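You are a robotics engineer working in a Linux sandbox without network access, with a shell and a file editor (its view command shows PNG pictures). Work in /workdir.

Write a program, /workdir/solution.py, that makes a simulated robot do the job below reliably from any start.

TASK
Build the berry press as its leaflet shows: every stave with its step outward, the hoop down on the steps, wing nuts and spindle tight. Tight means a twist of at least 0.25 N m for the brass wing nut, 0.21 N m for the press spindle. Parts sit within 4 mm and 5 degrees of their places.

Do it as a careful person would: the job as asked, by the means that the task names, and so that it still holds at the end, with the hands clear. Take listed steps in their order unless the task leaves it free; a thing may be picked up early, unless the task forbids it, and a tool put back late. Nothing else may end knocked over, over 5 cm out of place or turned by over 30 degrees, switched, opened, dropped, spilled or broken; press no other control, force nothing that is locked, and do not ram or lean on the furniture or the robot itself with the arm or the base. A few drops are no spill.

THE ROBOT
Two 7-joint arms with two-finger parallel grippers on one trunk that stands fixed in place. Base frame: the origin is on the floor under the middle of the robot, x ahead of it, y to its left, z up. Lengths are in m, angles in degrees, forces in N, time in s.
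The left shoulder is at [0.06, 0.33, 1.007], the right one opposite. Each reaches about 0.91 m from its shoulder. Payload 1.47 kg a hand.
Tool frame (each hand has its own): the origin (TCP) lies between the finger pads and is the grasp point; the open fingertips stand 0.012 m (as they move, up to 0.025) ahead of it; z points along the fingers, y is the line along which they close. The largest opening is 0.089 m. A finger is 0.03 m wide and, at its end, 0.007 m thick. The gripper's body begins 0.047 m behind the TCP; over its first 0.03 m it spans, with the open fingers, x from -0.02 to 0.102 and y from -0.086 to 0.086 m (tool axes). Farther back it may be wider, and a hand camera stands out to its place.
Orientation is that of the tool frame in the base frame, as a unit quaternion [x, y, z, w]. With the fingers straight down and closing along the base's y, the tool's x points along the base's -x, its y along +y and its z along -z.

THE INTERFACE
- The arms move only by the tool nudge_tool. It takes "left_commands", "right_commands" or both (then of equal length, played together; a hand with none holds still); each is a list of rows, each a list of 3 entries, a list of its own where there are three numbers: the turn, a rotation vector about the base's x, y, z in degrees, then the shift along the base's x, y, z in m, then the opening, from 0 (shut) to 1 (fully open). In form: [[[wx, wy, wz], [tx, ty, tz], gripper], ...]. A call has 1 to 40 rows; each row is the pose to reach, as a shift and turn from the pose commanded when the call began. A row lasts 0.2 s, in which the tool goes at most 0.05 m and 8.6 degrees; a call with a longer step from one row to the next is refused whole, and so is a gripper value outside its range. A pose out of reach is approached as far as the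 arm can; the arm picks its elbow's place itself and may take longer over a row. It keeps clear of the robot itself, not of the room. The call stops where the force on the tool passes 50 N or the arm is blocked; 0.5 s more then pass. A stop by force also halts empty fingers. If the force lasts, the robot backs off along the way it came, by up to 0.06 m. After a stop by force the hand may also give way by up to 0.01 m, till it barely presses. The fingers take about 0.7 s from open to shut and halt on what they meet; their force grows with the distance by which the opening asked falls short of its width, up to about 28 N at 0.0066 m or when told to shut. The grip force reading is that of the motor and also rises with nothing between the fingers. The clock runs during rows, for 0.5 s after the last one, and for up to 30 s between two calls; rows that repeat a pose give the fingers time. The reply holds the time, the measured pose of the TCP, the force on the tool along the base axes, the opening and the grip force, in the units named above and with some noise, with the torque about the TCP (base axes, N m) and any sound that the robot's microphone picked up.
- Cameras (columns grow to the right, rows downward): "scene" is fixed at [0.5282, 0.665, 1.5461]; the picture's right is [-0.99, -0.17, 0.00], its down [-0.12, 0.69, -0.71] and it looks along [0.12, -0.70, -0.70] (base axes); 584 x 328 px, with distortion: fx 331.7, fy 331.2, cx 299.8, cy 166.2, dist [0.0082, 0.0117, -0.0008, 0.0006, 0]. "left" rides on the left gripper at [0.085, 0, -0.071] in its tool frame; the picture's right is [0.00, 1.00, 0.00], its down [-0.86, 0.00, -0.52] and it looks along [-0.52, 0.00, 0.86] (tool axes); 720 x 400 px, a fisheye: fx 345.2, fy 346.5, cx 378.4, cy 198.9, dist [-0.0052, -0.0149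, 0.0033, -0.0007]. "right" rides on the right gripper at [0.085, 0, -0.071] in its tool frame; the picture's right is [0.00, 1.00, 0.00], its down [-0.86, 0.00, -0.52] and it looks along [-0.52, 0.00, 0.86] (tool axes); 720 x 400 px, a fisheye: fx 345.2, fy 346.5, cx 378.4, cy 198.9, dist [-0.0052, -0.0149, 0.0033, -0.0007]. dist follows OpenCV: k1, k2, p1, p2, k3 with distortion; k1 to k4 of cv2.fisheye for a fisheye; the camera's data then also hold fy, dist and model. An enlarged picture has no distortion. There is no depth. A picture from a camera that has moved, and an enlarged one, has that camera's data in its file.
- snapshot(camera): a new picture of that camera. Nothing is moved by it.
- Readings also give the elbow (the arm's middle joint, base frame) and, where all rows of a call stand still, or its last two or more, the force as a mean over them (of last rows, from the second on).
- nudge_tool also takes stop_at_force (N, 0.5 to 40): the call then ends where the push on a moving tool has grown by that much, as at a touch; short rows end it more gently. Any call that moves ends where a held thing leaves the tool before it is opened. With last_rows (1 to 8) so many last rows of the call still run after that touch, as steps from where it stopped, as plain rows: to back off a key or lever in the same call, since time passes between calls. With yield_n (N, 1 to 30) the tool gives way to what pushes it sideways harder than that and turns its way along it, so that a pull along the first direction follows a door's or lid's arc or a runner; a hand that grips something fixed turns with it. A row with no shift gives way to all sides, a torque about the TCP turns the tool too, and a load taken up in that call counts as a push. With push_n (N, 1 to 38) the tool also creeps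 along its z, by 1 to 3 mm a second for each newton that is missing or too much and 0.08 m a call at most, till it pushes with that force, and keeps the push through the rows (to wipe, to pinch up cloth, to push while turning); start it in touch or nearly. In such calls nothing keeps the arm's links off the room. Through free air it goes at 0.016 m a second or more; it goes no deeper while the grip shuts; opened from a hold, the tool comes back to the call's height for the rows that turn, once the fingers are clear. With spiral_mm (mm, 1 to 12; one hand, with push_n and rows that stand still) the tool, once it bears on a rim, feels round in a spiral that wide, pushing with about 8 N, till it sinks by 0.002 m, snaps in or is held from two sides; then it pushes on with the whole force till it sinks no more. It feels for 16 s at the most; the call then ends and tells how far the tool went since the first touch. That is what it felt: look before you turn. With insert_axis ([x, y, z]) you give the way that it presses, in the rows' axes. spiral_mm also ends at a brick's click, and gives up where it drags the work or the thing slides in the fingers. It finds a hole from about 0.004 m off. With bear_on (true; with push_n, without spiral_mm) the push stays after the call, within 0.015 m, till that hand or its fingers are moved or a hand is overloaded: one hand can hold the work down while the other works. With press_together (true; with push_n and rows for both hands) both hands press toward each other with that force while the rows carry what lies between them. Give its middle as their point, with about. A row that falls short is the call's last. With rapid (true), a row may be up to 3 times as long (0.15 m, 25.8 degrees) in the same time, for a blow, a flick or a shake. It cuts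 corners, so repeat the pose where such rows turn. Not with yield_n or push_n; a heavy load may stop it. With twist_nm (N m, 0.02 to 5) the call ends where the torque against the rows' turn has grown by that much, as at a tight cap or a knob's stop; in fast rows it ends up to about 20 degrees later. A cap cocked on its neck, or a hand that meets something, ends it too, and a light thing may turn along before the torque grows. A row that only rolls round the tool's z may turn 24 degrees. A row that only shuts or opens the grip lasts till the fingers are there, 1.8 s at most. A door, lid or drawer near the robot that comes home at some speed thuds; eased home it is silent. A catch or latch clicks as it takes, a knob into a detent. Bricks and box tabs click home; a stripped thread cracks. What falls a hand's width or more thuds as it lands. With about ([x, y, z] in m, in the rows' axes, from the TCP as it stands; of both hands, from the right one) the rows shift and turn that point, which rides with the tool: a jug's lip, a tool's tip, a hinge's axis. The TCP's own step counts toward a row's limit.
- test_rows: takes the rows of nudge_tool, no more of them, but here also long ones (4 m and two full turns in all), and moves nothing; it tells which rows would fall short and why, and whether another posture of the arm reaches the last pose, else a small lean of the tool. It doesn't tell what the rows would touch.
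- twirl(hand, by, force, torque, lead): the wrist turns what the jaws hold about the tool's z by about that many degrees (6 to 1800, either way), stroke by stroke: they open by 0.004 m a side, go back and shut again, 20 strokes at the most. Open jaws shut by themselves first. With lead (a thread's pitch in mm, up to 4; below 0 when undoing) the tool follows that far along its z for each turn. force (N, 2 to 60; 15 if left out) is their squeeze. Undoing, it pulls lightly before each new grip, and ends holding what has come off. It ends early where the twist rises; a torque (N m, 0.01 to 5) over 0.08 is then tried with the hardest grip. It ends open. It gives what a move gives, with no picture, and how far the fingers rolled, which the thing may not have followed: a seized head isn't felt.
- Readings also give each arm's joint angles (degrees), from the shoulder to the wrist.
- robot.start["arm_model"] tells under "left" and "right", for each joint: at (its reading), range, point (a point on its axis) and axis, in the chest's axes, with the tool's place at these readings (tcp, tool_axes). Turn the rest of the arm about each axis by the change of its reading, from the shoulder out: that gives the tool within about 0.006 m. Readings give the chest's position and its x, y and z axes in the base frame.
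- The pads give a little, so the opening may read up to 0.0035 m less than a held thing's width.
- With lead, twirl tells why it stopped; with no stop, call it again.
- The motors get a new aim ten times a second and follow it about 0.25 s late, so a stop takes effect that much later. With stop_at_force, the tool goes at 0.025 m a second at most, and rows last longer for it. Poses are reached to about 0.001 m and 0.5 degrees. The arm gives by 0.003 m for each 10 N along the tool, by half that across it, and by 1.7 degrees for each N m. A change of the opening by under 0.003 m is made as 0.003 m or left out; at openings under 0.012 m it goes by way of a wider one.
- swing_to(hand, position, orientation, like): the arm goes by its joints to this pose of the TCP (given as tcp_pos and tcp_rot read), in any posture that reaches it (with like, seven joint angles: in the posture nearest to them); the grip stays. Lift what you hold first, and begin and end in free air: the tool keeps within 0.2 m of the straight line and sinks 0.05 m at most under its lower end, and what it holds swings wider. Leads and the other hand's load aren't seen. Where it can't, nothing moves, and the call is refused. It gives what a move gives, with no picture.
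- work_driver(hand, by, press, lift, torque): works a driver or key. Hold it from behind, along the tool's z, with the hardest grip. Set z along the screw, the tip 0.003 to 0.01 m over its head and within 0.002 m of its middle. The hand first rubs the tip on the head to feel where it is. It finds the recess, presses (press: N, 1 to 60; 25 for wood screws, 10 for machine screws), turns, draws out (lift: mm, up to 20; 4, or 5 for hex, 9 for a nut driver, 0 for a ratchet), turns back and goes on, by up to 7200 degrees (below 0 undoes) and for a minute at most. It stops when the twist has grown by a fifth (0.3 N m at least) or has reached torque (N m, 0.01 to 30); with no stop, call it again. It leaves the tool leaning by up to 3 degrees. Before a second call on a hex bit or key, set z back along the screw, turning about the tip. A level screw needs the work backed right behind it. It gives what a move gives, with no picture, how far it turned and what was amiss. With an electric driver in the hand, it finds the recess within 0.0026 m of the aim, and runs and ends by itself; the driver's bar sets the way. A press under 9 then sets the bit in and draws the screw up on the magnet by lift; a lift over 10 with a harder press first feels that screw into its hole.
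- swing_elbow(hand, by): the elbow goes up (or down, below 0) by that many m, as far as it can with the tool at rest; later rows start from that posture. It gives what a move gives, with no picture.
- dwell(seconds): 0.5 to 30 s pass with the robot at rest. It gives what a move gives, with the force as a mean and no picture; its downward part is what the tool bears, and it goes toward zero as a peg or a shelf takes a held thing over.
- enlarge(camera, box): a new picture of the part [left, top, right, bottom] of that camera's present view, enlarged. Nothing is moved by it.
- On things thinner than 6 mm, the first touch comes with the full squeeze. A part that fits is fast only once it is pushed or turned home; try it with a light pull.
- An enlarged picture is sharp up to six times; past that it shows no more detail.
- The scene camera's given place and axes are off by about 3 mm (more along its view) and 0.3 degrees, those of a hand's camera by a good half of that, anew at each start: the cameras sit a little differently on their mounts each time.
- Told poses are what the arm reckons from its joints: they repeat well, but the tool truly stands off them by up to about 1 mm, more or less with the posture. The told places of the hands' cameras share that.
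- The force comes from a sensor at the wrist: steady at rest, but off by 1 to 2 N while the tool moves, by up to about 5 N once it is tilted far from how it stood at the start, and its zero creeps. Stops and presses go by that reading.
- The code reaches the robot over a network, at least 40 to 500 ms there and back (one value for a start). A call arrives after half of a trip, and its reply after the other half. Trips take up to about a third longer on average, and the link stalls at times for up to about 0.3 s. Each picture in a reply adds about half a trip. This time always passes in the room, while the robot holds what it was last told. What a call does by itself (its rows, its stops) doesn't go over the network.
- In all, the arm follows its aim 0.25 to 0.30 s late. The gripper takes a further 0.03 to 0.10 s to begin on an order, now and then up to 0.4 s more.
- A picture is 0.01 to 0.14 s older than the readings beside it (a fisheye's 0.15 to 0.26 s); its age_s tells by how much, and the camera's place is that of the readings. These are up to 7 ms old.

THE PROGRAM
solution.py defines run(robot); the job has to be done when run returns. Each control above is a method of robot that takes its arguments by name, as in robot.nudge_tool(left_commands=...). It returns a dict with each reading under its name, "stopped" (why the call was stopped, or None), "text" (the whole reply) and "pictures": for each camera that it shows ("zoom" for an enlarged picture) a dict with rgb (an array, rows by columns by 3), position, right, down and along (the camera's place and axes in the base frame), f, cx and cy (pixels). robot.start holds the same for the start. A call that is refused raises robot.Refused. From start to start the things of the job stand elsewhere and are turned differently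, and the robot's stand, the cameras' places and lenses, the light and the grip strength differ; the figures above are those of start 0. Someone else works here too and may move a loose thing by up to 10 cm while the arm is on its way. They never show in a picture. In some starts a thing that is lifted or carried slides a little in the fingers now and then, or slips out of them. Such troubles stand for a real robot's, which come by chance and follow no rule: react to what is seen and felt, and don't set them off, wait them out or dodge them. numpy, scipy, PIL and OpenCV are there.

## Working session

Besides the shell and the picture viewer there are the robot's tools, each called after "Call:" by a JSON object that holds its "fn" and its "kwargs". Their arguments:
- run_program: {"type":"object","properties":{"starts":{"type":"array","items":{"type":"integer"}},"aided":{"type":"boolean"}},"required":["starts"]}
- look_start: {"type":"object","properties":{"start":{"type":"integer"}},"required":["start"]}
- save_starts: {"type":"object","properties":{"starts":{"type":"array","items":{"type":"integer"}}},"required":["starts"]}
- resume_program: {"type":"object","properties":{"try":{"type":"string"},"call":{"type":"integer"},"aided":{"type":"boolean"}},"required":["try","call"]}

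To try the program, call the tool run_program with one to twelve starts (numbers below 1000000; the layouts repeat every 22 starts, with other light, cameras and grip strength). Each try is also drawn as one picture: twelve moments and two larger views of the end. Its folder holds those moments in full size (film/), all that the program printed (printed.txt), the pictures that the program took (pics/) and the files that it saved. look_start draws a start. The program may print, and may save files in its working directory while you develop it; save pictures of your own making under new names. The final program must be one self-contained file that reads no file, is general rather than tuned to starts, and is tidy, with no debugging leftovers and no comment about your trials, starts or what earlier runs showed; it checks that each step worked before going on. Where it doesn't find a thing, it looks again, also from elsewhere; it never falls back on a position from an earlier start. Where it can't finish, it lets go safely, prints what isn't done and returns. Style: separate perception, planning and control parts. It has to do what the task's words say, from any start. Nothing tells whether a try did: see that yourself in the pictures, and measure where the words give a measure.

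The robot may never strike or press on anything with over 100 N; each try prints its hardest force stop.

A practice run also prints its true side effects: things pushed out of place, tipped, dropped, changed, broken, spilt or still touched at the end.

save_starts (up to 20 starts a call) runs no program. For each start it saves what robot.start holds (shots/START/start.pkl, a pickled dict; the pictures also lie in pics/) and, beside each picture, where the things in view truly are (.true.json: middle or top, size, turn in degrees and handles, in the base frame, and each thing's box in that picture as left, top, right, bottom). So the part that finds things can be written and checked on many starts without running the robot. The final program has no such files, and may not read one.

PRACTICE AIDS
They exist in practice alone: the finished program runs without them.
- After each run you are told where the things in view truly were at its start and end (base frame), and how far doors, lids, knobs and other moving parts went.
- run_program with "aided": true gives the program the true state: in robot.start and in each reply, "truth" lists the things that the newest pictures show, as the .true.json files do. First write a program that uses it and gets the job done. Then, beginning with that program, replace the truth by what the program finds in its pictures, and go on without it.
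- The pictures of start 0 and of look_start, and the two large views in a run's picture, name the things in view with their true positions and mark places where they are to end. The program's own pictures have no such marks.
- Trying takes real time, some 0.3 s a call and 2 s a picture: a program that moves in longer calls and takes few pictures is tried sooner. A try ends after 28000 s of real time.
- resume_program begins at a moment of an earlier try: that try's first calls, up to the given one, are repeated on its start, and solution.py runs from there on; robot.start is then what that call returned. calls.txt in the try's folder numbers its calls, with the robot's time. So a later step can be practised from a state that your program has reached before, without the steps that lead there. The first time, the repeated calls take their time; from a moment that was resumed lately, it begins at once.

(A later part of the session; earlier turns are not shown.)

```bash
cd /workdir && cat src/42_planner.py
```

```text
class Relief:
    """The heights of everything on the table, grown by a series of margins (in millimetres)."""

    PATCH = Patch((0.3, -0.75), (1.1, 0.65), MM)
    MARGINS = (0, 1, 2, 3, 5, 8, 12, 20)

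    def __init__(self, ground, things):
        self.ground = ground
        heights = cv2.resize(ground.heights.astype(np.float32), self.PATCH.size[::-1], interpolation=cv2.INTER_NEAREST)
        for thing in things:
            points = apply(thing.pose, thing.shape.skin)
            np.maximum.at(heights, self.PATCH.cells(points), points[:, 2].astype(np.float32))
        self.levels = {}
        for less, margin in zip(self.MARGINS, self.MARGINS[1:]):
            heights = cv2.dilate(heights, disc(margin - less))
            self.levels[margin] = heights + MM + (margin - 1) * MM * ramp(heights - TABLE, 0.012, 0.06)

    def rise(self, points, margin):
        """How far the points have to rise to be clear by the margin."""
        return (self.levels[margin][self.PATCH.cells(points)] - points[:, 2]).max()

    def clearance(self, points):
        """The widest margin by which the points are clear; 0 if they are not."""
        cells, heights = np.ravel_multi_index(self.PATCH.cells(points), self.PATCH.size), points[:, 2]
        for margin in self.MARGINS[:0:-1]:
            within = self.levels[margin].take(cells) > heights
            if not within.any():
                return margin
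            cells, heights = cells[within], heights[within]
        return 0


@functools.cache
def hand_points(width, opening):
    """Points on the gripper, in the tool frame, as it goes between two openings."""
    return np.vstack([gripper_shape(round(opening / MM)).skin, gripper_shape(round(width / MM)).points])


def load_points(shape, hold):
    """Points on a held part, in the tool frame, with room for it to slide in the fingers."""
    points = apply(hold, shape.skin[::3])
    return np.vstack([points, points + Z * 12 * MM])


def forearm_points(posture):
    """Points under the wrist and the forearm."""
    return np.vstack([circle(0.045, -0.05, 8) + point for point in np.linspace(posture.wrist, posture.elbow, 6)[:4]])


HOVER = 25 * MM
Grasp = collections.namedtuple("Grasp", "tool width opening")
Transfer = collections.namedtuple("Transfer", "cost arm grasp start end approach retreat")


class GraspPlanner:
    """Chooses the arm and the grasp with which a part gets from where it is to one of the poses where it should be."""

    DEPTHS = ((9, 0), (14, 0.3), (5, 0.8), (2, 3))
    OFFSETS = ((0, 0), (-5, 0.6), (5, 0.6), (-9, 1.6), (9, 1.6))
    GAPS = ((14, 0), (7, 1.2))
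    LEAST_CROWDING = 0.3
    VIEWING = 0.06

    def __init__(self, relief, arms, kind, entry, steepest=100, grips=None):
        """`entry` is the height from which the part is lowered, `steepest` the tool's greatest tilt as that is done."""
        self.relief, self.arms, self.kind, self.entry, self.steepest = relief, arms, kind, entry, steepest
        self.grips = grips or kind.grips
        choices = itertools.product(self.DEPTHS, self.OFFSETS if steepest > 5 else self.OFFSETS[:1], self.GAPS)
        self.variants = sorted((sum(cost for _, cost in choice), *(size * MM for size, _ in choice)) for choice in choices)

    def best(self, starts, ends, shunned=()):
        """The cheapest transfer, or None. Tool poses near the `shunned` ones cost extra."""
        best = Transfer(np.inf, *[None] * 6)
        starts = [start @ twin for start in starts for twin in self.kind.twins]
        for grip in self.grips:
            if grip.cost + 3 * self.LEAST_CROWDING < best.cost:
                best = self._improved(best, self._approaches(grip, starts, ends), grip.width, shunned)
        return best if best.arm else None

    def _improved(self, best, approaches, width, shunned):
        for cost, arm, basis, picks, puts in sorted(approaches, key=lambda a: a[3][0][0] + a[4][0][0]):
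            for extra, depth, offset, gap in self.variants:
                spare = best.cost - cost - extra
                if picks[0][0] + puts[0][0] + 2 * self.LEAST_CROWDING >= spare:
                    break
                grasp = Grasp(basis @ shift([offset, 0, depth - fingertip(width)]), width, width + gap)
                pick_cost, pick = self._roomiest(grasp, picks, spare - puts[0][0], shunned)
                put_cost, put = self._roomiest(grasp, puts, spare - pick_cost, shunned) if pick is not None else (0, None)
                approach = None if put is None else self._way_out(arm, grasp, pick, self.VIEWING)
                retreat = None if approach is None else self._way_out(arm, grasp, put, self.entry)
                if retreat is not None:
                    best = Transfer(cost + extra + pick_cost + put_cost, arm, grasp, pick, put, approach, retreat)
        return best

    def best_end(self, arm, grasp, ends):
        """The best of the poses in which to leave a part that is already held, or None."""
        tilts = [(angle_between(pose[:3, :3] @ grasp.tool[:3, 2], -Z), pose) for pose in ends]
        return self._roomiest(grasp, self._stances(arm, grasp.tool, tilts, self.entry), np.inf, ())[1]

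    def _approaches(self, grip, starts, ends):
        point, line, width, cost = grip
        for sign, angle in itertools.product((1, -1), np.arange(0, 360, 7.5)):
            basis = frame(point, sign * line, apply(turn(line * angle), -Y if abs(line[2]) > 0.9 else -Z))
            upper = [[(angle_between(pose[:3, :3] @ basis[:3, 2], -Z), pose) for pose in poses
                      if -pose[2, :3] @ basis[:3, 2] > np.cos(np.radians(limit)) and abs(pose[2, :3] @ line) < 0.45]
                     for poses, limit in ((starts, 65), (ends, self.steepest))]
            usual = basis @ shift(Z * (self.DEPTHS[0][0] * MM - fingertip(width)))
            for arm in self.arms if all(upper) else ():
                picks = self._stances(arm, usual, upper[0], self.VIEWING)
                puts = picks and self._stances(arm, usual, upper[1], self.entry)
                if puts:
                    yield cost, arm, basis, picks, puts

    def _stances(self, arm, hold, options, rise):
        """Those of the part's poses at which the arm can hold it this way, with their costs, the cheapest first."""
        stances = []
        for tilt, pose in options:
            tool = pose @ hold
            low = arm.posture(tool)
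            high = low and arm.posture(lifted(tool, rise), low.joints[6])
            if high and self.relief.rise(forearm_points(low), 20) < 0:
                stances.append(((tilt / 40) ** 2 + 0.5 * max(low.strain, high.strain), pose))
        return sorted(stances, key=lambda stance: stance[0])

    def _roomiest(self, grasp, stances, limit, shunned):
        best = None
        for cost, pose in stances:
            if cost + self.LEAST_CROWDING >= limit:
                break
            tool = pose @ grasp.tool
            room = self.relief.clearance(apply(tool, hand_points(grasp.width, grasp.opening)))
            cost += 6 / room + sum(apart(tool, other) < 0.03 and norm(tool - other) < 0.3 for other in shunned) if room else np.inf
            if cost < limit:
                limit, best = cost, pose
        return limit, best

    def _way_out(self, arm, grasp, pose, rise):
        """The shift, in the tool frame, by which the open hand gets clear of the part; None if the grasp is not sound."""
        tool = pose @ grasp.tool
        if not (arm.posture(tool) and arm.posture(lifted(tool, rise))) or self._touches(tool, grasp.width + 2 * MM, pose):
            return None
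        own = hand_points(grasp.width, grasp.opening)
        for direction in (tool[2, :3], -Z):
            steps = [tool @ shift(direction * length) for length in np.linspace(0, self.VIEWING, 5)]
            if arm.posture(steps[-1]) and not any(self._touches(step, grasp.opening, pose) or self.relief.rise(apply(step, own), 1) > 0 for step in steps):
                points = np.vstack([hand_points(grasp.width, grasp.width), load_points(self.kind.shape, inverse(grasp.tool))])
                free = self.kind is PAN or RoutePlanner(self.relief, arm, points).can_leave(lifted(tool, rise))
                return shift(direction * self.VIEWING) if free else None
        return None

    def _touches(self, tool, opening, pose):
        return gripper_shape(round(opening / MM)).contains(apply(inverse(tool) @ pose, self.kind.shape.skin))


def sweep(start, end, laps):
    """Poses from one tool pose to another that swing and roll the tool separately; `laps` adds full rolls."""
    def parts(pose):
        swing = unit(np.cross(-Z, pose[:3, 2])) * angle_between(-Z, pose[:3, 2])
        return np.array([*pose[:3, 3], *swing, heading((turn(-swing) @ pose)[:3, 0])])

    first, change = parts(start), parts(end) - parts(start)
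    change[6] = wrapped(change[6]) + 360 * laps
    count = int(max(norm(change[:3]) / 0.04, norm(change[3:]) / 7)) + 1
    blends = first + np.linspace(0, 1, count + 1)[1:, None] * change
    return [shift(blend[:3]) @ turn(blend[3:6]) @ tool_pose(Z * 0, blend[6]) for blend in blends]


class RoutePlanner:
    """Finds a way for a hand: up, across over everything, and down."""

    MARGINS = ((20, 12), (12, 5), (8, 2))

    def __init__(self, relief, arm, points):
        """`points` lie on the hand and on what it holds, in the tool frame."""
        self.relief, self.arm, self.points = relief, arm, points

    def best(self, start, end, roll):
        """Poses that lead from one tool pose, with the last joint at `roll`, to another; None if there is no way."""
        goal = self.arm.posture(end)
        if goal is None:
            return None
        rooms = [self.relief.clearance(apply(pose, self.points)) for pose in (start, end)]
        for (margin, tightest), inward, rise in itertools.product(self.MARGINS, (0, 0.05, 0.12), np.arange(0, 0.33, 0.015)):
            height = max(start[2, 3], end[2, 3]) + rise
            up, down = self._climb(start, height, inward), self._climb(end, height, inward)[::-1]
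            for across in sorted((sweep(up[-1], down[0], laps) for laps in (-1, 0, 1)), key=len)[:2]:
                legs = ([up[-1], *across], margin), (up, min(tightest, rooms[0])), (down, min(tightest, rooms[1]))
                if all(self._clear(*leg) for leg in legs) and abs(self._final_roll(up[1:] + across + down, roll) - goal.joints[6]) < 45:
                    return up[1:] + across + down[1:]
        return None

    def split(self, route):
        """A route divided into the part that is well clear of everything, and the tight end of it."""
        tail = [route[-1]]
        for count in range(len(route) - 1, 0, -1):
            for pose in interpolate(route[count], route[count - 1], 0.005):
                if self.relief.rise(apply(tail[-1], self.points), 12) <= 0:
                    return [*route[:count], tail[-1]], [*route[count:]] * (len(tail) > 1)
                tail.append(pose)
        return route[:1], route[1:]

    def way_up(self, pose):
        return self._climb(pose, pose[2, 3] + max(0, self.relief.rise(apply(pose, self.points), 12)) + 0.03, 0)

    def can_leave(self, pose):
        return self._clear(self.way_up(pose), min(3, self.relief.clearance(apply(pose, self.points))))

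    def _climb(self, pose, height, inward):
        """The corners of a way up that leans toward the shoulder where the arm would get too short."""
        corners, depth = [pose], pose[2, 3] - apply(pose, self.points)[:, 2].min()
        for level in np.linspace(pose[2, 3], height, int((height - pose[2, 3]) / 0.02) + 2)[1:]:
            lower, straight = pose, lifted(pose, level - pose[2, 3])
            pose = self.arm.leaned_into_reach(straight, depth)
            if not np.allclose(pose, straight):
                corners.append(lower)
        return [*corners, pose, shift(self.arm.inward(pose) * inward) @ pose]

    def _clear(self, poses, margin):
        steps = (pose for pair in zip(poses, poses[1:]) for pose in interpolate(*pair, 0.022, 8))
        return not margin or all(self.relief.rise(apply(pose, self.points), margin) <= 0 for pose in steps)

    def _final_roll(self, poses, roll):
        for pose in poses:
            posture = self.arm.posture(pose, roll)
            if posture is None or self.relief.rise(forearm_points(posture), 12) > 0:
                return np.inf
            roll = posture.joints[6]
        return roll


class DragPlanner:
    """Plans how the pan, too heavy to lift, is slid to where the hands reach all of it from above.

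    Drawn by a point off its middle, it swings in behind that point like a trailer.
    """

    FOOT_RADIUS = 0.1
    OUTLINE = np.vstack([circle(0.1), box((-0.126, 0.126), (-0.014, 0.014), [0])])

    def __init__(self, relief, arms, pan, staves):
        self.relief, self.arms, self.pan, self.staves = relief, arms, pan, staves

    def slid(self, pinch, pulls):
        """The poses of the pan after each of the straight pulls on a point of it."""
        lever = self.pan.pose[:3, :3] @ (pinch * [1, 1, 0])
        skew = np.radians(wrapped(heading(lever) - heading(pulls.T)))
        decay = np.exp(-norm(pulls, axis=1) * norm(lever) / (lever @ lever + self.FOOT_RADIUS ** 2))
        swings = turns(Z, np.degrees(2 * np.arctan(np.tan(skew / 2) * decay) - skew))
        poses = np.tile(self.pan.pose, (len(pulls), 1, 1))
        poses[:, :3, :3] = swings @ self.pan.pose[:3, :3]
        poses[:, :3, 3] += lever + pulls - swings @ lever
        return poses

    def awkwardness(self, poses):
        """For each pose of the pan, how far it is from easy reach and how much its rods crowd the staves in the racks."""
        def placed(points):
            return points @ poses[:, :3, :3].transpose(0, 2, 1) + poses[:, None, :3, 3]

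        def reach(points, arms):
            return np.min([norm((points - arm.shoulder)[..., :2], axis=2) for arm in arms], 0).max(1)

        rods, pockets = placed(RODS), placed(circle(POCKET_RADIUS, 0, 12))
        beyond = [reach(rods, self.arms[1:]) - 0.65, 4 * (reach(rods, self.arms) - 0.67), reach(pockets, self.arms) - 0.66]
        gaps = [norm(apply(inverse(stave.pose), rods)[..., :2] / [0.055, 0.09], axis=2) for stave in self.staves]
        inland = self.relief.ground.inland[Ground.PATCH.cells(placed(self.OUTLINE))].min(1)
        return (np.maximum(beyond, 0) ** 2).sum(0) / 0.03 ** 2 + sum(ramp(gap, 1.1, 0.7).sum(1) for gap in gaps) + 200 * ramp(inland, 0.012, 0)

    def best(self, arm):
        """A grasp and the poses through which it takes the pan; None where no pull is worth it."""
        pulls = box(np.arange(-0.26, 0.1, 0.008), np.arange(-0.16, 0.161, 0.01), [0])
        skin = PAN.shape.skin[(PAN.shape.skin[:, 2] < 0.008) & (norm(PAN.shape.skin, axis=1) > 0.085)] + 4 * MM * Z
        limit, best = self.awkwardness(self.pan.pose[None])[0] - 1.5, None
        options = [(self.awkwardness(self.slid(grip.point, pulls)) + 2 * norm(pulls, axis=1), grip) for grip in PAN.grips]
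        for costs, grip in sorted(options, key=lambda option: option[0].min()):
            for k in np.argsort(costs)[:(costs < limit).sum()]:
                way = self.slid(grip.point, np.linspace(0, pulls[k], int(norm(pulls[k]) / 0.008) + 2))
                if self.relief.rise(apply(way[-1], skin), 8) < 0 and all(self.relief.rise(apply(pose, skin), 2) < 0 for pose in way[:2:-1]):
                    transfer = GraspPlanner(self.relief, [arm], PAN, GraspPlanner.VIEWING, grips=[grip]).best([way[0]], [way[-1]])
                    if transfer and costs[k] + 0.2 * transfer.cost < limit:
                        limit, best = costs[k] + 0.2 * transfer.cost, (transfer, way)
                    break
        return best


def steady_rests(kind):
    """The ways in which a part can safely be left on the table, the handiest first."""
    return {TUBE: kind.rests[::-1], SPINDLE: kind.rests[1:2]}.get(kind, kind.rests)


def resting_places(kind, rest, relief, arm, count):
    """For each of some free spots, the roomiest and handiest for an arm first, the poses in which a part can be left there."""
    def awkwardness(spot):
        crowding = max(0, relief.rise(circle(0.03) + spot, 20)) + max(0, relief.rise(circle(0.06, 0.04) + spot, 20))
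        return norm((spot - arm.shoulder - 0.4 * X)[:2]) + 2 * crowding + max(0, 0.08 - relief.ground.from_edge(spot))

    spots = [spot for spot in Patch((0.5, -0.55), (0.88, 0.4), 0.02).points(TABLE).reshape(-1, 3) if relief.ground.from_edge(spot) > 0.035]
    skin, places = kind.shape.skin[::5], {}
    for spot in sorted(spots, key=awkwardness):
        if len(places) < count and all(norm(spot - other) > 0.035 for other in places):
            poses = [shift(spot - TABLE * Z) @ turn(Z * yaw) @ rest for yaw in range(0, 360, 20)]
            poses = [pose for pose in poses if relief.ground.from_edge(apply(pose, kind.shape.corners)) > 0 and relief.rise(apply(pose, skin), 12) < 2 * MM]
            if poses:
                places[tuple(spot)] = poses
    return list(places.values())


def plan_ferry(relief, arms, part, ends, entry, shunned):
    """A transfer to a free spot from which a part can go on to one of the ends, else just to a handier one; or None."""
    kind, fallback = part.kind, None
    arm = min(arms, key=lambda arm: norm(part.middle + ends[0][:3, 3] - 2 * arm.shoulder))
    for rest in steady_rests(kind):
        for poses in resting_places(kind, rest, relief, arm, 5):
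            poses = [pose for pose in poses if pose[0, 2] < 0.3 and norm(apply(pose - part.pose, kind.shape.middle)) > 0.03]
            first = GraspPlanner(relief, arms, kind, HOVER).best([part.pose], poses, shunned)
            if first and GraspPlanner(relief, arms, kind, entry).best([first.end], ends):
                return first
            fallback = fallback or first
        if fallback:
            break
    return fallback
```

```bash
cd /workdir && cat src/50_control.py
```

```text
# ======================================================================================================================
# Control
# ======================================================================================================================

FULL_OPENING = 88.8 * MM
CAMERA = frame([0.085, 0, -0.071], [-0.856, 0, -0.517], [-0.517, 0, 0.856])


class Setback(Exception):
    """A step did not work out."""


class Hand:
    """One arm with its gripper and camera. `load` is the thing it holds, `hold` that thing's pose in the tool frame."""

    WIND_LIMIT = 175

    def __init__(self, robot, side, readings):
        self.robot, self.side, self.readings = robot, side, readings
        self.arm = Arm(side, readings["chest position"])
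        self.lens = robot.start["pictures"].get(side) or dict(rgb=np.zeros((400, 720)), f=345.2, cx=378.4, cy=198.9)  # RESUME
        self.mount = np.eye(4)
        self.width = FULL_OPENING
        self.load = self.hold = self.grasp = None
        self.aim = self.pose

    def reading(self, name):
        return np.array(self.readings[f"{self.side}_{name}"])

    @property
    def pose(self):
        return shift(self.reading("tcp_pos")) @ turn(Rotation.from_quat(self.reading("tcp_rot")).as_rotvec(degrees=True))

    @property
    def opening(self):
        return float(self.reading("opening"))

    @property
    def wind(self):
        """How far the last joint stands turned in the sense of tightening."""
        return -self.arm.sign * self.reading("joint angles")[6]

    @property
    def tangled(self):
        """Whether the shoulder, the elbow or the wrist has flipped over."""
        first, _, third, elbow, twist, _, _ = self.reading("joint angles")
        return max(abs(first), abs(third), abs(twist)) > 130 or elbow < Arm.STRAIGHT + 3

    @property
    def gripper(self):
        return Thing(None, self.pose, gripper_shape(int(np.clip(round(self.opening / MM), 1, 89))))

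    @property
    def points(self):
        """Points on the gripper and its load, in the tool frame."""
        own = hand_points(round(self.opening, 3), round(max(self.width, self.opening), 3))
        return np.vstack([own, load_points(self.load.shape, self.hold)]) if self.load else own

    def call(self, control, **arguments):
        try:
            reply = getattr(self.robot, control)(**arguments)
        except self.robot.Refused as refusal:
            raise Setback(f"the robot refused a move: {refusal}") from refusal
        self.readings.update(reply)
        if self.load:
            self.load.pose = self.pose @ self.hold
        return reply

    def play(self, poses, **options):
        """Goes through the poses, a row for each; returns why the call was stopped, if it was."""
        grip = float(np.clip(self.width / FULL_OPENING, 0, 1))
        rows = [[rotation_between(self.aim, pose).tolist(), (pose - self.aim)[:3, 3].tolist(), grip] for pose in poses]
        stopped = self.call("nudge_tool", **{f"{self.side}_commands": rows}, **options)["stopped"]
        miss = (self.pose - poses[-1])[:3, 3]
        if stopped or options.keys() & {"yield_n", "push_n"} or norm(miss) > 2 * MM or norm(rotation_between(self.pose, poses[-1])) > 1.5:
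            self.aim = self.pose
        else:
            self.aim = shift(miss * 0.4 * (not options and apart(self.aim, poses[-1]) > 0.02)) @ poses[-1]
        if self.load and (self.opening < 1.5 * MM or "left the tool" in (stopped or "")):
            name, self.load = self.load.kind.name, None
            raise Setback(f"the {name} slipped out of the fingers")
        return stopped

    def move(self, *targets, step=0.045, **options):
        """Goes straight from target to target and comes to rest; returns why it stopped short, if it did."""
        if not self.arm.reaches(targets[-1]):
            raise Setback("the arm does not reach that far")
        poses = [pose for pair in zip([self.aim, *targets], targets) for pose in interpolate(*pair, step)]
        count = next((k for k, pose in enumerate(poses[:38]) if norm(rotation_between(self.aim, pose)) > 170), 38)
        if count >= len(poses):
            return self.play(poses + poses[-1:], **options)
        stopped = self.play(poses[:count] + poses[count - 1:count], **options)
        if stopped or apart(self.pose, poses[count - 1]) > 0.02:
            return stopped or "it fell short"
        return self.move(*poses[count:], step=step, **options)

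    def feel(self, target, force, beyond=0.0):
        """Comes slowly down on a pose, and `beyond` it, till it touches; returns how high above the pose the tool stands."""
        self.move(lifted(target, (self.aim - target)[2, 3]))
        self.move(lifted(target, -beyond), step=0.004, stop_at_force=force)
        return (self.pose - target)[2, 3]

    def grip(self, width):
        """Sets the opening; returns what it then reads."""
        self.width = width
        self.play([self.aim] * 2)
        return self.opening

    def release(self, opening, retreat):
        self.load = None
        self.grip(opening)
        self.move(self.aim @ retreat, step=0.015)

    def wiggle_in(self):
        """Feels round for the hole under the load; returns whether it sank."""
        return self.play([self.aim] * 3, push_n=8, spiral_mm=4, insert_axis=[0, 0, -1]) is not None

    def drag(self, poses):
        """Takes a heavy load along the table in stages, after each of which the hand stops lifting or pressing it."""
        borne, sag = self.reading("ft_force")[2], 0.0
        for stage in filter(len, np.split(np.array(poses), [1, 2, 3, 5, 9, 15, 23])):
            sag += 0.6 * MM * (self.reading("ft_force")[2] - borne)
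            if self.move(*(lifted(pose, sag) for pose in stage), step=0.005):
                break
            sag = 0.0
        self.play([self.aim] * 6, yield_n=2)

    def roll(self, angle, step=23, rise=0.0, **options):
        parts = np.linspace(0, angle, int(abs(angle) / step) + 2)[0 if rise else 1:]
        return self.play([lifted(self.aim, rise) @ turn(Z * part) for part in parts], **options)

    def screw(self, thread, lowest):
        """Runs down the screw that stands between the open fingers, a turn at a time; returns whether it came tight.

        The fingers follow it down to the height `lowest`, and end open.
        """
        opening, place = self.width, self.aim[:3, 3].copy()
        for _ in range(round((place[2] - lowest) / thread.pitch) + 6):
            self.roll(-180 * max(0, (self.wind + self.WIND_LIMIT + 22) // 180), rise=4 * MM)
            self.aim = self.pose
            self.move(frame(place, self.pose[:3, 1], -Z))
            if self.grip(0) < 15 * MM:
                self.grip(opening)
                break
            start = self.wind
            stopped = self.roll(1.03 * (self.WIND_LIMIT - start), 23 if place[2] - lowest > 2 * thread.pitch else 12, push_n=4, twist_nm=0.15)
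            place[2] = max(lowest, place[2] - thread.pitch * (self.wind - start) / 360)
            tight = stopped and self.wrench(1.6 * thread.twist)
            self.grip(opening)
            if tight:
                return True
        return False

    def wrench(self, twist):
        """Turns on by small steps; returns whether the twist was reached."""
        for _ in range(20):
            if self.wind > self.WIND_LIMIT + 8:
                break
            self.roll(3)
            if self.reading("moment")[2] >= twist:
                return True
        return False

    def swing(self, joints):
        pose = self.arm.pose(joints)
        self.call("swing_to", hand=self.side, position=pose[:3, 3].tolist(), like=[float(angle) for angle in joints],
                  orientation=Rotation.from_matrix(pose[:3, :3]).as_quat().tolist())
        self.aim = self.pose

    def untangle(self):
        """Takes the arm by its joints, with the fingers swung up and ahead on the way, to its usual posture."""
        for joints in np.linspace(self.reading("joint angles"), [0, 0, 0, 100, 0, 10, 0], 6)[1:]:
            self.swing(joints)
        self.swing([0, 5, 0, 85, 0, 75, 0])

    def look(self, points=None):
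        """An enlarged picture of the given points, or of as much as the camera shows."""
        height, width = self.lens["rgb"].shape[:2]
        middle, half = np.array([self.lens["cx"], self.lens["cy"]]), height // 2
        if points is not None:
            local = apply(inverse(self.pose @ CAMERA), points)
            pixels = middle + unit(local[:, :2]) * self.lens["f"] * np.arccos(unit(local)[:, 2:])
            middle, half = (pixels.min(0) + pixels.max(0)) / 2, int(np.clip(np.ptp(pixels, axis=0).max() / 2 + 30, 100, half))
        column, row = np.clip(middle, half, [width - half, height - half]).astype(int).tolist()
        reply = self.call("enlarge", camera=self.side, box=[column - half, row - half, column + half, row + half])
        return View(reply["pictures"]["zoom"], self.mount, [self.gripper])
```

```bash
cd /workdir && cat src/60_job.py
```

```text
# ======================================================================================================================
# The job
# ======================================================================================================================

class Impasse(Exception):
    """The job cannot be finished."""


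class Bench:
    """The two hands, and what is known of the things on the table. `built` has each fitted part's pose in the pan's frame."""

    SURVEY = {"left": [(0.69, 0.36), (0.54, 0.27), (0.69, 0.15), (0.54, 0.05)],
              "right": [(0.54, -0.44), (0.69, -0.36), (0.54, -0.22), (0.69, -0.12)]}
    SECOND_SURVEY = {"left": [(0.6, 0.48), (0.75, 0.27), (0.46, 0.16), (0.62, 0.02)],
                     "right": [(0.62, -0.55), (0.75, -0.42), (0.46, -0.32), (0.75, -0.24), (0.6, -0.08)]}

    def __init__(self, robot):
        readings = dict(robot.start)
        self.hands = [Hand(robot, side, readings) for side in ("left", "right")]
        self.arms = [hand.arm for hand in self.hands]
        self.things, self.built, self.ground = [], {}, None

    def loose(self, kind=None):
        return [thing for thing in self.things if thing not in self.built and kind in (None, thing.kind)]

    @property
    def pan(self):
        return self.loose(PAN)[0]

    def relief(self, *without):
        """The heights of all things but the given ones, and of the hands that hold any of them."""
        busy = [hand.gripper for hand in self.hands if hand.load and hand.load not in without]
        return Relief(self.ground, [thing for thing in self.things if thing not in without] + busy)

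    @staticmethod
    def rest_pose(hand):
        """Tool pose out of the other hand's way, with the camera turned toward the middle of the table."""
        return displaced(tool_pose([0.5, 0.42 * hand.arm.sign, 1.06], 0, 25), -X * 30 * hand.arm.sign, 0)

    @staticmethod
    def overhead(hand, x, y):
        """Tool pose that has the camera high over a spot, or as near to that as the arm gets."""
        pose = tool_pose(Z * 0, 0, 31 + 60 * max(0, 0.69 - x))
        return hand.arm.within_reach(shift([x, y, 1.16] - apply(pose, CAMERA[:3, 3])) @ pose)

    def travel(self, hand, end):
        """Takes a hand over everything to a pose, or to as near above it as is clear."""
        relief, points = self.relief(hand.load), hand.points
        end = hand.arm.within_reach(lifted(end, max(0, relief.rise(apply(end, points), 5))))
        if apart(hand.pose, end) < 2 * MM and norm(rotation_between(hand.pose, end)) < 1.5:
            return
        planner = RoutePlanner(relief, hand.arm, points)
        route = None if hand.tangled else planner.best(hand.pose, end, hand.reading("joint angles")[6])
        if route is None:
            hand.move(*planner.way_up(hand.pose), step=0.005, stop_at_force=15)
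            hand.untangle()
            route = planner.best(hand.pose, end, hand.reading("joint angles")[6])
        if route is None:
            raise Setback("there is no clear way for the hand")
        roomy, tight = planner.split(route) if hand.load else (route, [])
        if hand.move(*roomy) or apart(hand.pose, roomy[-1]) > 0.012:
            raise Setback("the hand was held up on its way")
        if tight and hand.move(*tight, step=0.005, stop_at_force=7):
            hand.move(roomy[-1], step=0.01)

    def use(self, arm):
        """Gets the other hand out of the way; returns the hand of the arm."""
        for hand in self.hands:
            if hand.arm is not arm and not hand.load:
                self.travel(hand, self.rest_pose(hand))
        return self.hands[self.arms.index(arm)]

    def views_over(self, hand, spots):
        views = []
        hand.width = FULL_OPENING
        for spot in spots:
            if self.ground:
                self.travel(hand, self.overhead(hand, *spot))
            else:
                hand.move(self.overhead(hand, *spot))
            views.append(hand.look())
        return views

    def survey(self, spots):
        return [view for hand in self.hands if not hand.load for view in self.views_over(self.use(hand.arm), spots[hand.side])]

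    def take_stock(self):
        """Calibrates the cameras and finds all parts of the kit."""
        waiting = list(self.hands)
        for hand in self.hands * 2:
            with contextlib.suppress(Setback):
                if hand in waiting:
                    hand.swing(hand.arm.posture(self.overhead(hand, *self.SURVEY[hand.side][0])).joints)
                    waiting.remove(hand)
        views = []
        for hand in self.hands:
            own = self.views_over(hand, self.SURVEY[hand.side])
            hand.move(self.rest_pose(hand))
            hand.mount = camera_mount(own)
            for view in own:
                view.pose = view.told @ hand.mount
            views += own
        self.things = find_kit(views)
        if missing_from(self.things):
            for hand in self.hands:
                views += self.views_over(hand, self.SECOND_SURVEY[hand.side])
                hand.move(self.rest_pose(hand))
            self.things = find_kit(views)
        if missing_from(self.things):
            raise Impasse("not found: " + ", ".join(kind.name for kind in missing_from(self.things)))
        self.ground = Ground(views, self.things)

    def locate(self, part, place):
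        """Finds a part again, first around a place and then all over the table."""
        hand = min((hand for hand in self.hands if not hand.load), key=lambda hand: norm(place - hand.arm.shoulder))
        spots = [(max(place[0] + dx, 0.46), place[1] + dy * hand.arm.sign) for dx, dy in ((-0.1, -0.06), (0.02, 0.07))]
        search = Search(self.views_over(self.use(hand.arm), spots), place - 0.27, place + 0.27, self.ground)
        track(search, self.loose(), self.things, part)
        for spots, enough in ((self.SURVEY, 0.47), (self.SECOND_SURVEY, LEAST_LIKENESS)):
            if part.likeness < enough:
                track(Search(self.survey(spots), *WORK_AREA, self.ground), self.loose(), self.things, part)
        self.follow_pan()
        if part.likeness < LEAST_LIKENESS:
            raise Impasse(f"the {part.kind.name} is not to be found")

    def follow_pan(self):
        self.pan.pose = levelled(self.pan.pose)
        for part, place in self.built.items():
            part.pose = self.pan.pose @ place

    def register(self, view):
        """Corrects the pose of the press to what a view shows; returns their agreement."""
        before, slack = lifted(self.pan.pose, TABLE - self.pan.pose[2, 3]), (4, 4, 0.5, 0.05, 0.05, 0.7)
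        pan, others = self.pan.at(before), [thing for thing in self.things if thing is not self.pan]
        score = fit_pose(pan, [view], others, 4 * MM, slack)
        if score > LEAST_AGREEMENT:
            self.pan.pose = pan.pose
        nudged = [displaced(before, Z * yaw, [x, y, 0]) for x, y, yaw in box(*[np.linspace(-0.012, 0.012, 5)] * 2, (-5, 0, 5))]
        if score < 0.7 and best_fit(pan, nudged, [view], others, slack) > max(score + 0.12, 0.72):
            self.pan.pose = pan.pose
        self.follow_pan()
        return score

    def watch(self, hand):
        """Views of the press from the hand that works at it and, from the side, from the other one."""
        view, other = hand.look(), self.hands[hand is self.hands[0]]
        self.register(view)
        side = other.look(np.vstack([apply(self.pan.pose, PAN.shape.corners), hand.pose[:3, 3]]))
        side.fingers.append(hand.gripper)
        return [view, side] if align(side, self.pan, self.things) > LEAST_AGREEMENT else [view]

    def measure(self, hand, views):
        """Finds how the load sits in a hand; returns whether that is much as it was thought to be."""
        part, before = hand.load, hand.load.pose
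        fit_held(part, hand.pose, hand.opening, views, self.things)
        hand.hold = inverse(hand.pose) @ part.pose
        return norm(apply(part.pose - before, part.shape.corners), axis=1).max() < 5 * MM


class Handler:
    """Takes parts up, puts them down, and recovers from setbacks."""

    ATTEMPTS = 9

    def __init__(self, bench):
        self.bench = bench
        self.part = self.origin = None
        self.shunned = []

    def persist(self, step, *arguments):
        """Repeats a step till it reports success; after a setback, the part in question is put down and found again."""
        setback = None
        for _ in range(self.ATTEMPTS):
            try:
                if setback:
                    self.recover()
                setback = None
                if step(*arguments):
                    self.shunned.clear()
                    return
            except Setback as error:
                setback = error
                print(f"Setback: {setback}.")
        raise Impasse(setback or "a step did not come off")

    def recover(self):
        for hand in self.bench.hands:
            if hand.load is self.part:
                self.put_aside(hand)
        place = self.part.middle
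        if self.origin is not None:
            self.part.pose, self.origin = self.origin, None
        self.bench.locate(self.part, place)

    def plan(self, part, ends, entry, arms=None):
        return GraspPlanner(self.bench.relief(part), arms or self.bench.arms, part.kind, entry).best([part.pose], ends, self.shunned)

    def grasp(self, part, transfer):
        """Closes a hand on a part, after a close look at it; returns that hand."""
        self.part, self.origin = part, part.pose
        hand, grasp = self.bench.use(transfer.arm), transfer.grasp
        hand.width = max(0.06, grasp.opening)
        self.bench.travel(hand, transfer.start @ grasp.tool @ transfer.approach)
        if refit(part, [hand.look(apply(part.pose, part.shape.corners))], self.bench.things) < LEAST_AGREEMENT:
            raise Setback(f"the {part.kind.name} is not where it was")
        tool = part.pose @ inverse(self.origin) @ transfer.start @ grasp.tool
        hand.width = grasp.opening
        before = tool @ transfer.approach
        hand.move(lifted(before, max(0, hand.pose[2, 3] - before[2, 3])))
        hand.move(before, tool, step=0.005, stop_at_force=7)
        if apart(hand.pose, tool) > 3.5 * MM or not -4.5 * MM < hand.grip(0) - grasp.width < 2 * MM:
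            self.shunned.append(tool)
            hand.release(grasp.opening, transfer.approach)
            raise Setback(f"the fingers did not get round the {part.kind.name}")
        hand.load, hand.grasp = part, grasp
        hand.hold = shift(apply(inverse(hand.pose), tool[:3, 3]) * [1, 0, 1]) @ inverse(grasp.tool)
        return hand

    def take(self, part, transfer):
        hand = self.grasp(part, transfer)
        if hand.move(lifted(hand.aim, 0.04), step=0.01):
            raise Setback(f"the {part.kind.name} is stuck")
        return hand

    def let_go(self, hand, retreat):
        self.origin = None
        hand.release(hand.grasp.opening, retreat)

    def put_down(self, hand, end, retreat):
        self.bench.travel(hand, lifted(end, HOVER) @ inverse(hand.hold))
        if not self.bench.measure(hand, [hand.look()]):
            self.bench.travel(hand, lifted(end, HOVER) @ inverse(hand.hold))
        tool = end @ inverse(hand.hold)
        hand.feel(tool, 4, beyond=0.012)
        self.let_go(hand, retreat)

    def put_aside(self, hand):
        """Leaves the load of a hand on a free spot of the table."""
        self.part, kind = hand.load, hand.load.kind
        relief = self.bench.relief(hand.load)
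        planner, grasp = GraspPlanner(relief, [hand.arm], kind, HOVER), hand.grasp._replace(tool=inverse(hand.hold))
        for rest in steady_rests(kind):
            end = planner.best_end(hand.arm, grasp, sum(resting_places(kind, rest, relief, hand.arm, 10), []))
            if end is not None:
                return self.put_down(hand, end, shift(-Z * GraspPlanner.VIEWING))
        raise Impasse(f"there is no room to put the {kind.name} down")

    def ferry(self, part, ends, entry):
        """Moves a part that cannot go straight to its place to where it is easier to take."""
        transfer = plan_ferry(self.bench.relief(part), self.bench.arms, part, ends, entry, self.shunned)
        if transfer is None:
            self.part = part
            raise Setback(f"there is no way to take the {part.kind.name}")
        self.put_down(self.take(part, transfer), transfer.end, transfer.retreat)


class Assembly:
    """Goes through the steps of the leaflet."""

    def __init__(self, robot):
        self.bench = Bench(robot)
        self.handler = Handler(self.bench)
        self.seats = leaflet_seats()
        self.pulls = 0

    def build(self):
        self.bench.take_stock()
        for step in (self.lift_beam, self.draw_pan_near, self.lay_beam_aside):
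            self.handler.persist(step)
        self.seats[:12] = [seat for half in (self.seats[:6], self.seats[6:12]) for seat in sorted(half, key=self.nearness)]
        while self.seats:
            self.handler.persist(self.install, self.seats[0])
            if self.seats[0].kind in THREADS:
                self.handler.persist(self.tighten, self.seats[0], self.handler.part)
            self.seats.pop(0)

    def withdraw(self):
        """Puts down what is still held and takes both hands clear."""
        for hand in self.bench.hands if self.bench.ground else ():
            with contextlib.suppress(Setback, Impasse):
                if hand.load:
                    self.handler.put_aside(hand)
            with contextlib.suppress(Setback):
                self.bench.travel(hand, self.bench.rest_pose(hand))

    def lift_beam(self):
        """Holds the beam out of the pan's way."""
        beam = self.bench.loose(BEAM)[0]
        for arm in self.bench.arms:
            transfer = self.handler.plan(beam, [beam.pose], 0.06, [arm])
            if transfer:
                hand = self.handler.take(beam, transfer)
                self.bench.travel(hand, tool_pose([0.68, 0.31 * arm.sign, 0.92], 0 if abs(heading(hand.pose[:3, 0])) < 150 else 180))
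                break
        return True

    def draw_pan_near(self):
        """Gives the pan a pull toward where the hands reach all of it; returns True once none is needed."""
        bench, pan = self.bench, self.bench.pan
        hand = next(hand for hand in bench.hands[::-1] if not hand.load)
        relief = bench.relief(pan, *(other.load for other in bench.hands))
        pull = DragPlanner(relief, bench.arms, pan, bench.loose(STAVE)).best(hand.arm)
        if pull is None or self.pulls == 3:
            return True
        transfer, way = pull
        self.handler.grasp(pan, transfer)
        self.pulls += 1
        with contextlib.suppress(Setback):
            hand.drag([pose @ inverse(hand.hold) for pose in way[1:]])
        self.handler.let_go(hand, transfer.retreat)
        bench.locate(pan, pan.middle)
        return False

    def lay_beam_aside(self):
        for hand in self.bench.hands:
            if hand.load:
                self.handler.put_aside(self.bench.use(hand.arm))
        return True

    def nearness(self, seat):
        """Within a step of the leaflet the far seats come first, while there is room to lean the hand."""
        return -min(norm((self.bench.pan.pose @ seat.pose)[:2, 3] - arm.shoulder[:2]) for arm in self.bench.arms)

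    def candidates(self, seat):
        """The loose parts for a seat, the fittest first: each hand serves the seats on its own side."""
        pan, (left, right) = self.bench.pan, self.bench.arms

        def leftness(point):
            return norm(point - right.shoulder) - norm(point - left.shoulder)

        def unfitness(part):
            distance = norm((part.middle - pan.pose[:3, 3])[:2])
            return distance > 0.1, (part.middle[1] > pan.pose[1, 3]) != (match.middle[1] > pan.pose[1, 3]), part.pose[2, 2] < 0.9, distance

        parts = sorted(self.bench.loose(seat.kind), key=lambda part: leftness(part.middle))
        places = [leftness((pan.pose @ other.pose)[:3, 3]) for other in self.seats if other.kind is seat.kind]
        match = parts[sum(place < places[0] for place in places)]
        return sorted(parts, key=unfitness)

    def install(self, seat):
        """Brings a part to its seat, or a stage nearer; returns whether it now sits there."""
        bench, handler = self.bench, self.handler
        place, parts = bench.pan.pose @ seat.pose, self.candidates(seat)
        if any(self.accept(seat, part) for part in parts):
            return True
        if seat.kind is HOOP and apart(parts[0].pose, place) < 0.02:
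            return self.inspect(self.press_down(parts[0]), seat, parts[0])
        twins = [turn(Z * angle) for angle in range(0, 360, 20)] if seat.kind in THREADS else seat.kind.twins
        ends, entry = [lifted(place, seat.gap) @ twin for twin in twins], seat.entry - seat.gap + HOVER
        for part in parts[:1 if norm((parts[0].middle - bench.pan.pose[:3, 3])[:2]) < 0.1 else 4]:
            transfer = handler.plan(part, ends, entry)
            if transfer:
                hand = handler.take(part, transfer)
                handler.shunned.append(transfer.end @ transfer.grasp.tool)
                self.insert(hand, seat, inverse(bench.pan.pose) @ transfer.end, entry)
                handler.let_go(hand, transfer.retreat)
                return self.inspect(hand, seat, part)
        handler.ferry(parts[0], ends, entry)
        return False

    def insert(self, hand, seat, place, entry):
        """Lowers the load of a hand from the height `entry` to a place in the pan's frame."""
        bench = self.bench
        for _ in range(4):
            bench.travel(hand, lifted(bench.pan.pose @ place, entry) @ inverse(hand.hold))
            if not bench.measure(hand, bench.watch(hand)):
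                continue
            tool, beyond = bench.pan.pose @ place @ inverse(hand.hold), 5 * MM * (seat.gap < 0.01)
            for _ in range(2):
                if hand.feel(tool, 5, beyond) < 3.5 * MM:
                    return
                sank = hand.wiggle_in()
                if (hand.pose - tool)[2, 3] < 3.5 * MM:
                    return
                if not sank:
                    break
                tool = lifted(hand.pose, (tool - hand.pose)[2, 3])
            hand.move(lifted(hand.pose, entry - (hand.pose - tool)[2, 3]), step=0.008)
        raise Setback(f"{seat.name} did not go in")

    def inspect(self, hand, seat, part):
        """Looks how a part that was let go over its seat has settled; returns True if it sits there."""
        bench, views = self.bench, self.bench.watch(hand)
        if fit_seated(part, bench.pan.pose @ seat.pose, seat.gap + 0.008, views, bench.things) < LEAST_AGREEMENT or not self.accept(seat, part):
            raise Setback(f"{seat.name} is not seen in its place")
        return True

    def accept(self, seat, part):
        """Counts a part as built in if it sits in its seat, or on its thread. The beam then serves as a landmark with the pan."""
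        bench = self.bench
        if not sits(part, bench.pan.pose @ seat.pose, seat.gap + 3 * MM if seat.kind in THREADS else 0):
            return False
        self.handler.part, bench.built[part] = part, inverse(bench.pan.pose) @ part.pose
        if seat.kind is BEAM:
            bench.things.remove(part)
            bench.pan.shape = bench.pan.shape.joined(part.shape, seat.pose[:3, 3])
        return True

    def press_down(self, hoop):
        """Presses with shut fingers on the high side of a hoop that has stuck on the staves; returns the hand."""
        self.handler.part = hoop
        rim = max(apply(hoop.pose, circle(0.0775, 0.016)), key=lambda point: point[2])
        poses = [frame(rim + Z * fingertip(0), sign * (rim - hoop.middle), -Z) for sign in (1, -1)]
        arm, tool = easiest(self.bench.arms, poses)
        hand = self.bench.use(arm)
        hand.grip(0)
        self.bench.travel(hand, lifted(tool, HOVER))
        hand.feel(tool, 15, beyond=0.03)
        hand.move(lifted(hand.aim, 0.06), step=0.02)
        hand.grip(0.06)
        return hand

    def tighten(self, seat, part):
        """Screws a part down from above; returns whether it ended tight on its seat."""
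        bench, thread = self.bench, THREADS[seat.kind]
        width, span = seat.kind.grips[0].width, np.ptp(part.shape.corners[:, 0])
        stance = tool_pose(Z * (3.5 * MM + fingertip(width)))
        arm, tool = easiest(bench.arms, [levelled(part.pose) @ twin @ stance for twin in seat.kind.twins])
        hand = bench.use(arm)
        hand.width = span + 10 * MM
        bench.travel(hand, arm.leaned_into_reach(lifted(tool, 0.05), 0.05))
        self.inspect(hand, seat, part)
        place = bench.pan.pose @ seat.pose
        tool = min((levelled(part.pose) @ twin @ stance for twin in seat.kind.twins), key=lambda pose: norm(pose - hand.pose))
        hand.move(lifted(tool, 0.024))
        if hand.feel(tool, 7) > 3.5 * MM:
            raise Setback(f"the fingers did not get round {seat.name}")
        tight = hand.screw(thread, (place @ stance)[2, 3])
        hand.move(lifted(hand.aim, 0.024), arm.leaned_into_reach(lifted(hand.aim, 0.05), 0.05), step=0.02)
        return self.inspect(hand, seat, part) and tight and sits(part, bench.pan.pose @ seat.pose)


def run(robot):
    assembly = Assembly(robot)
    try:
        assembly.build()
        print("The berry press is built.")
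    except (Setback, Impasse) as reason:
        print(f"Stopped, because {reason}. Not done: {', '.join(seat.name for seat in assembly.seats)}.")
    finally:
        assembly.withdraw()
```

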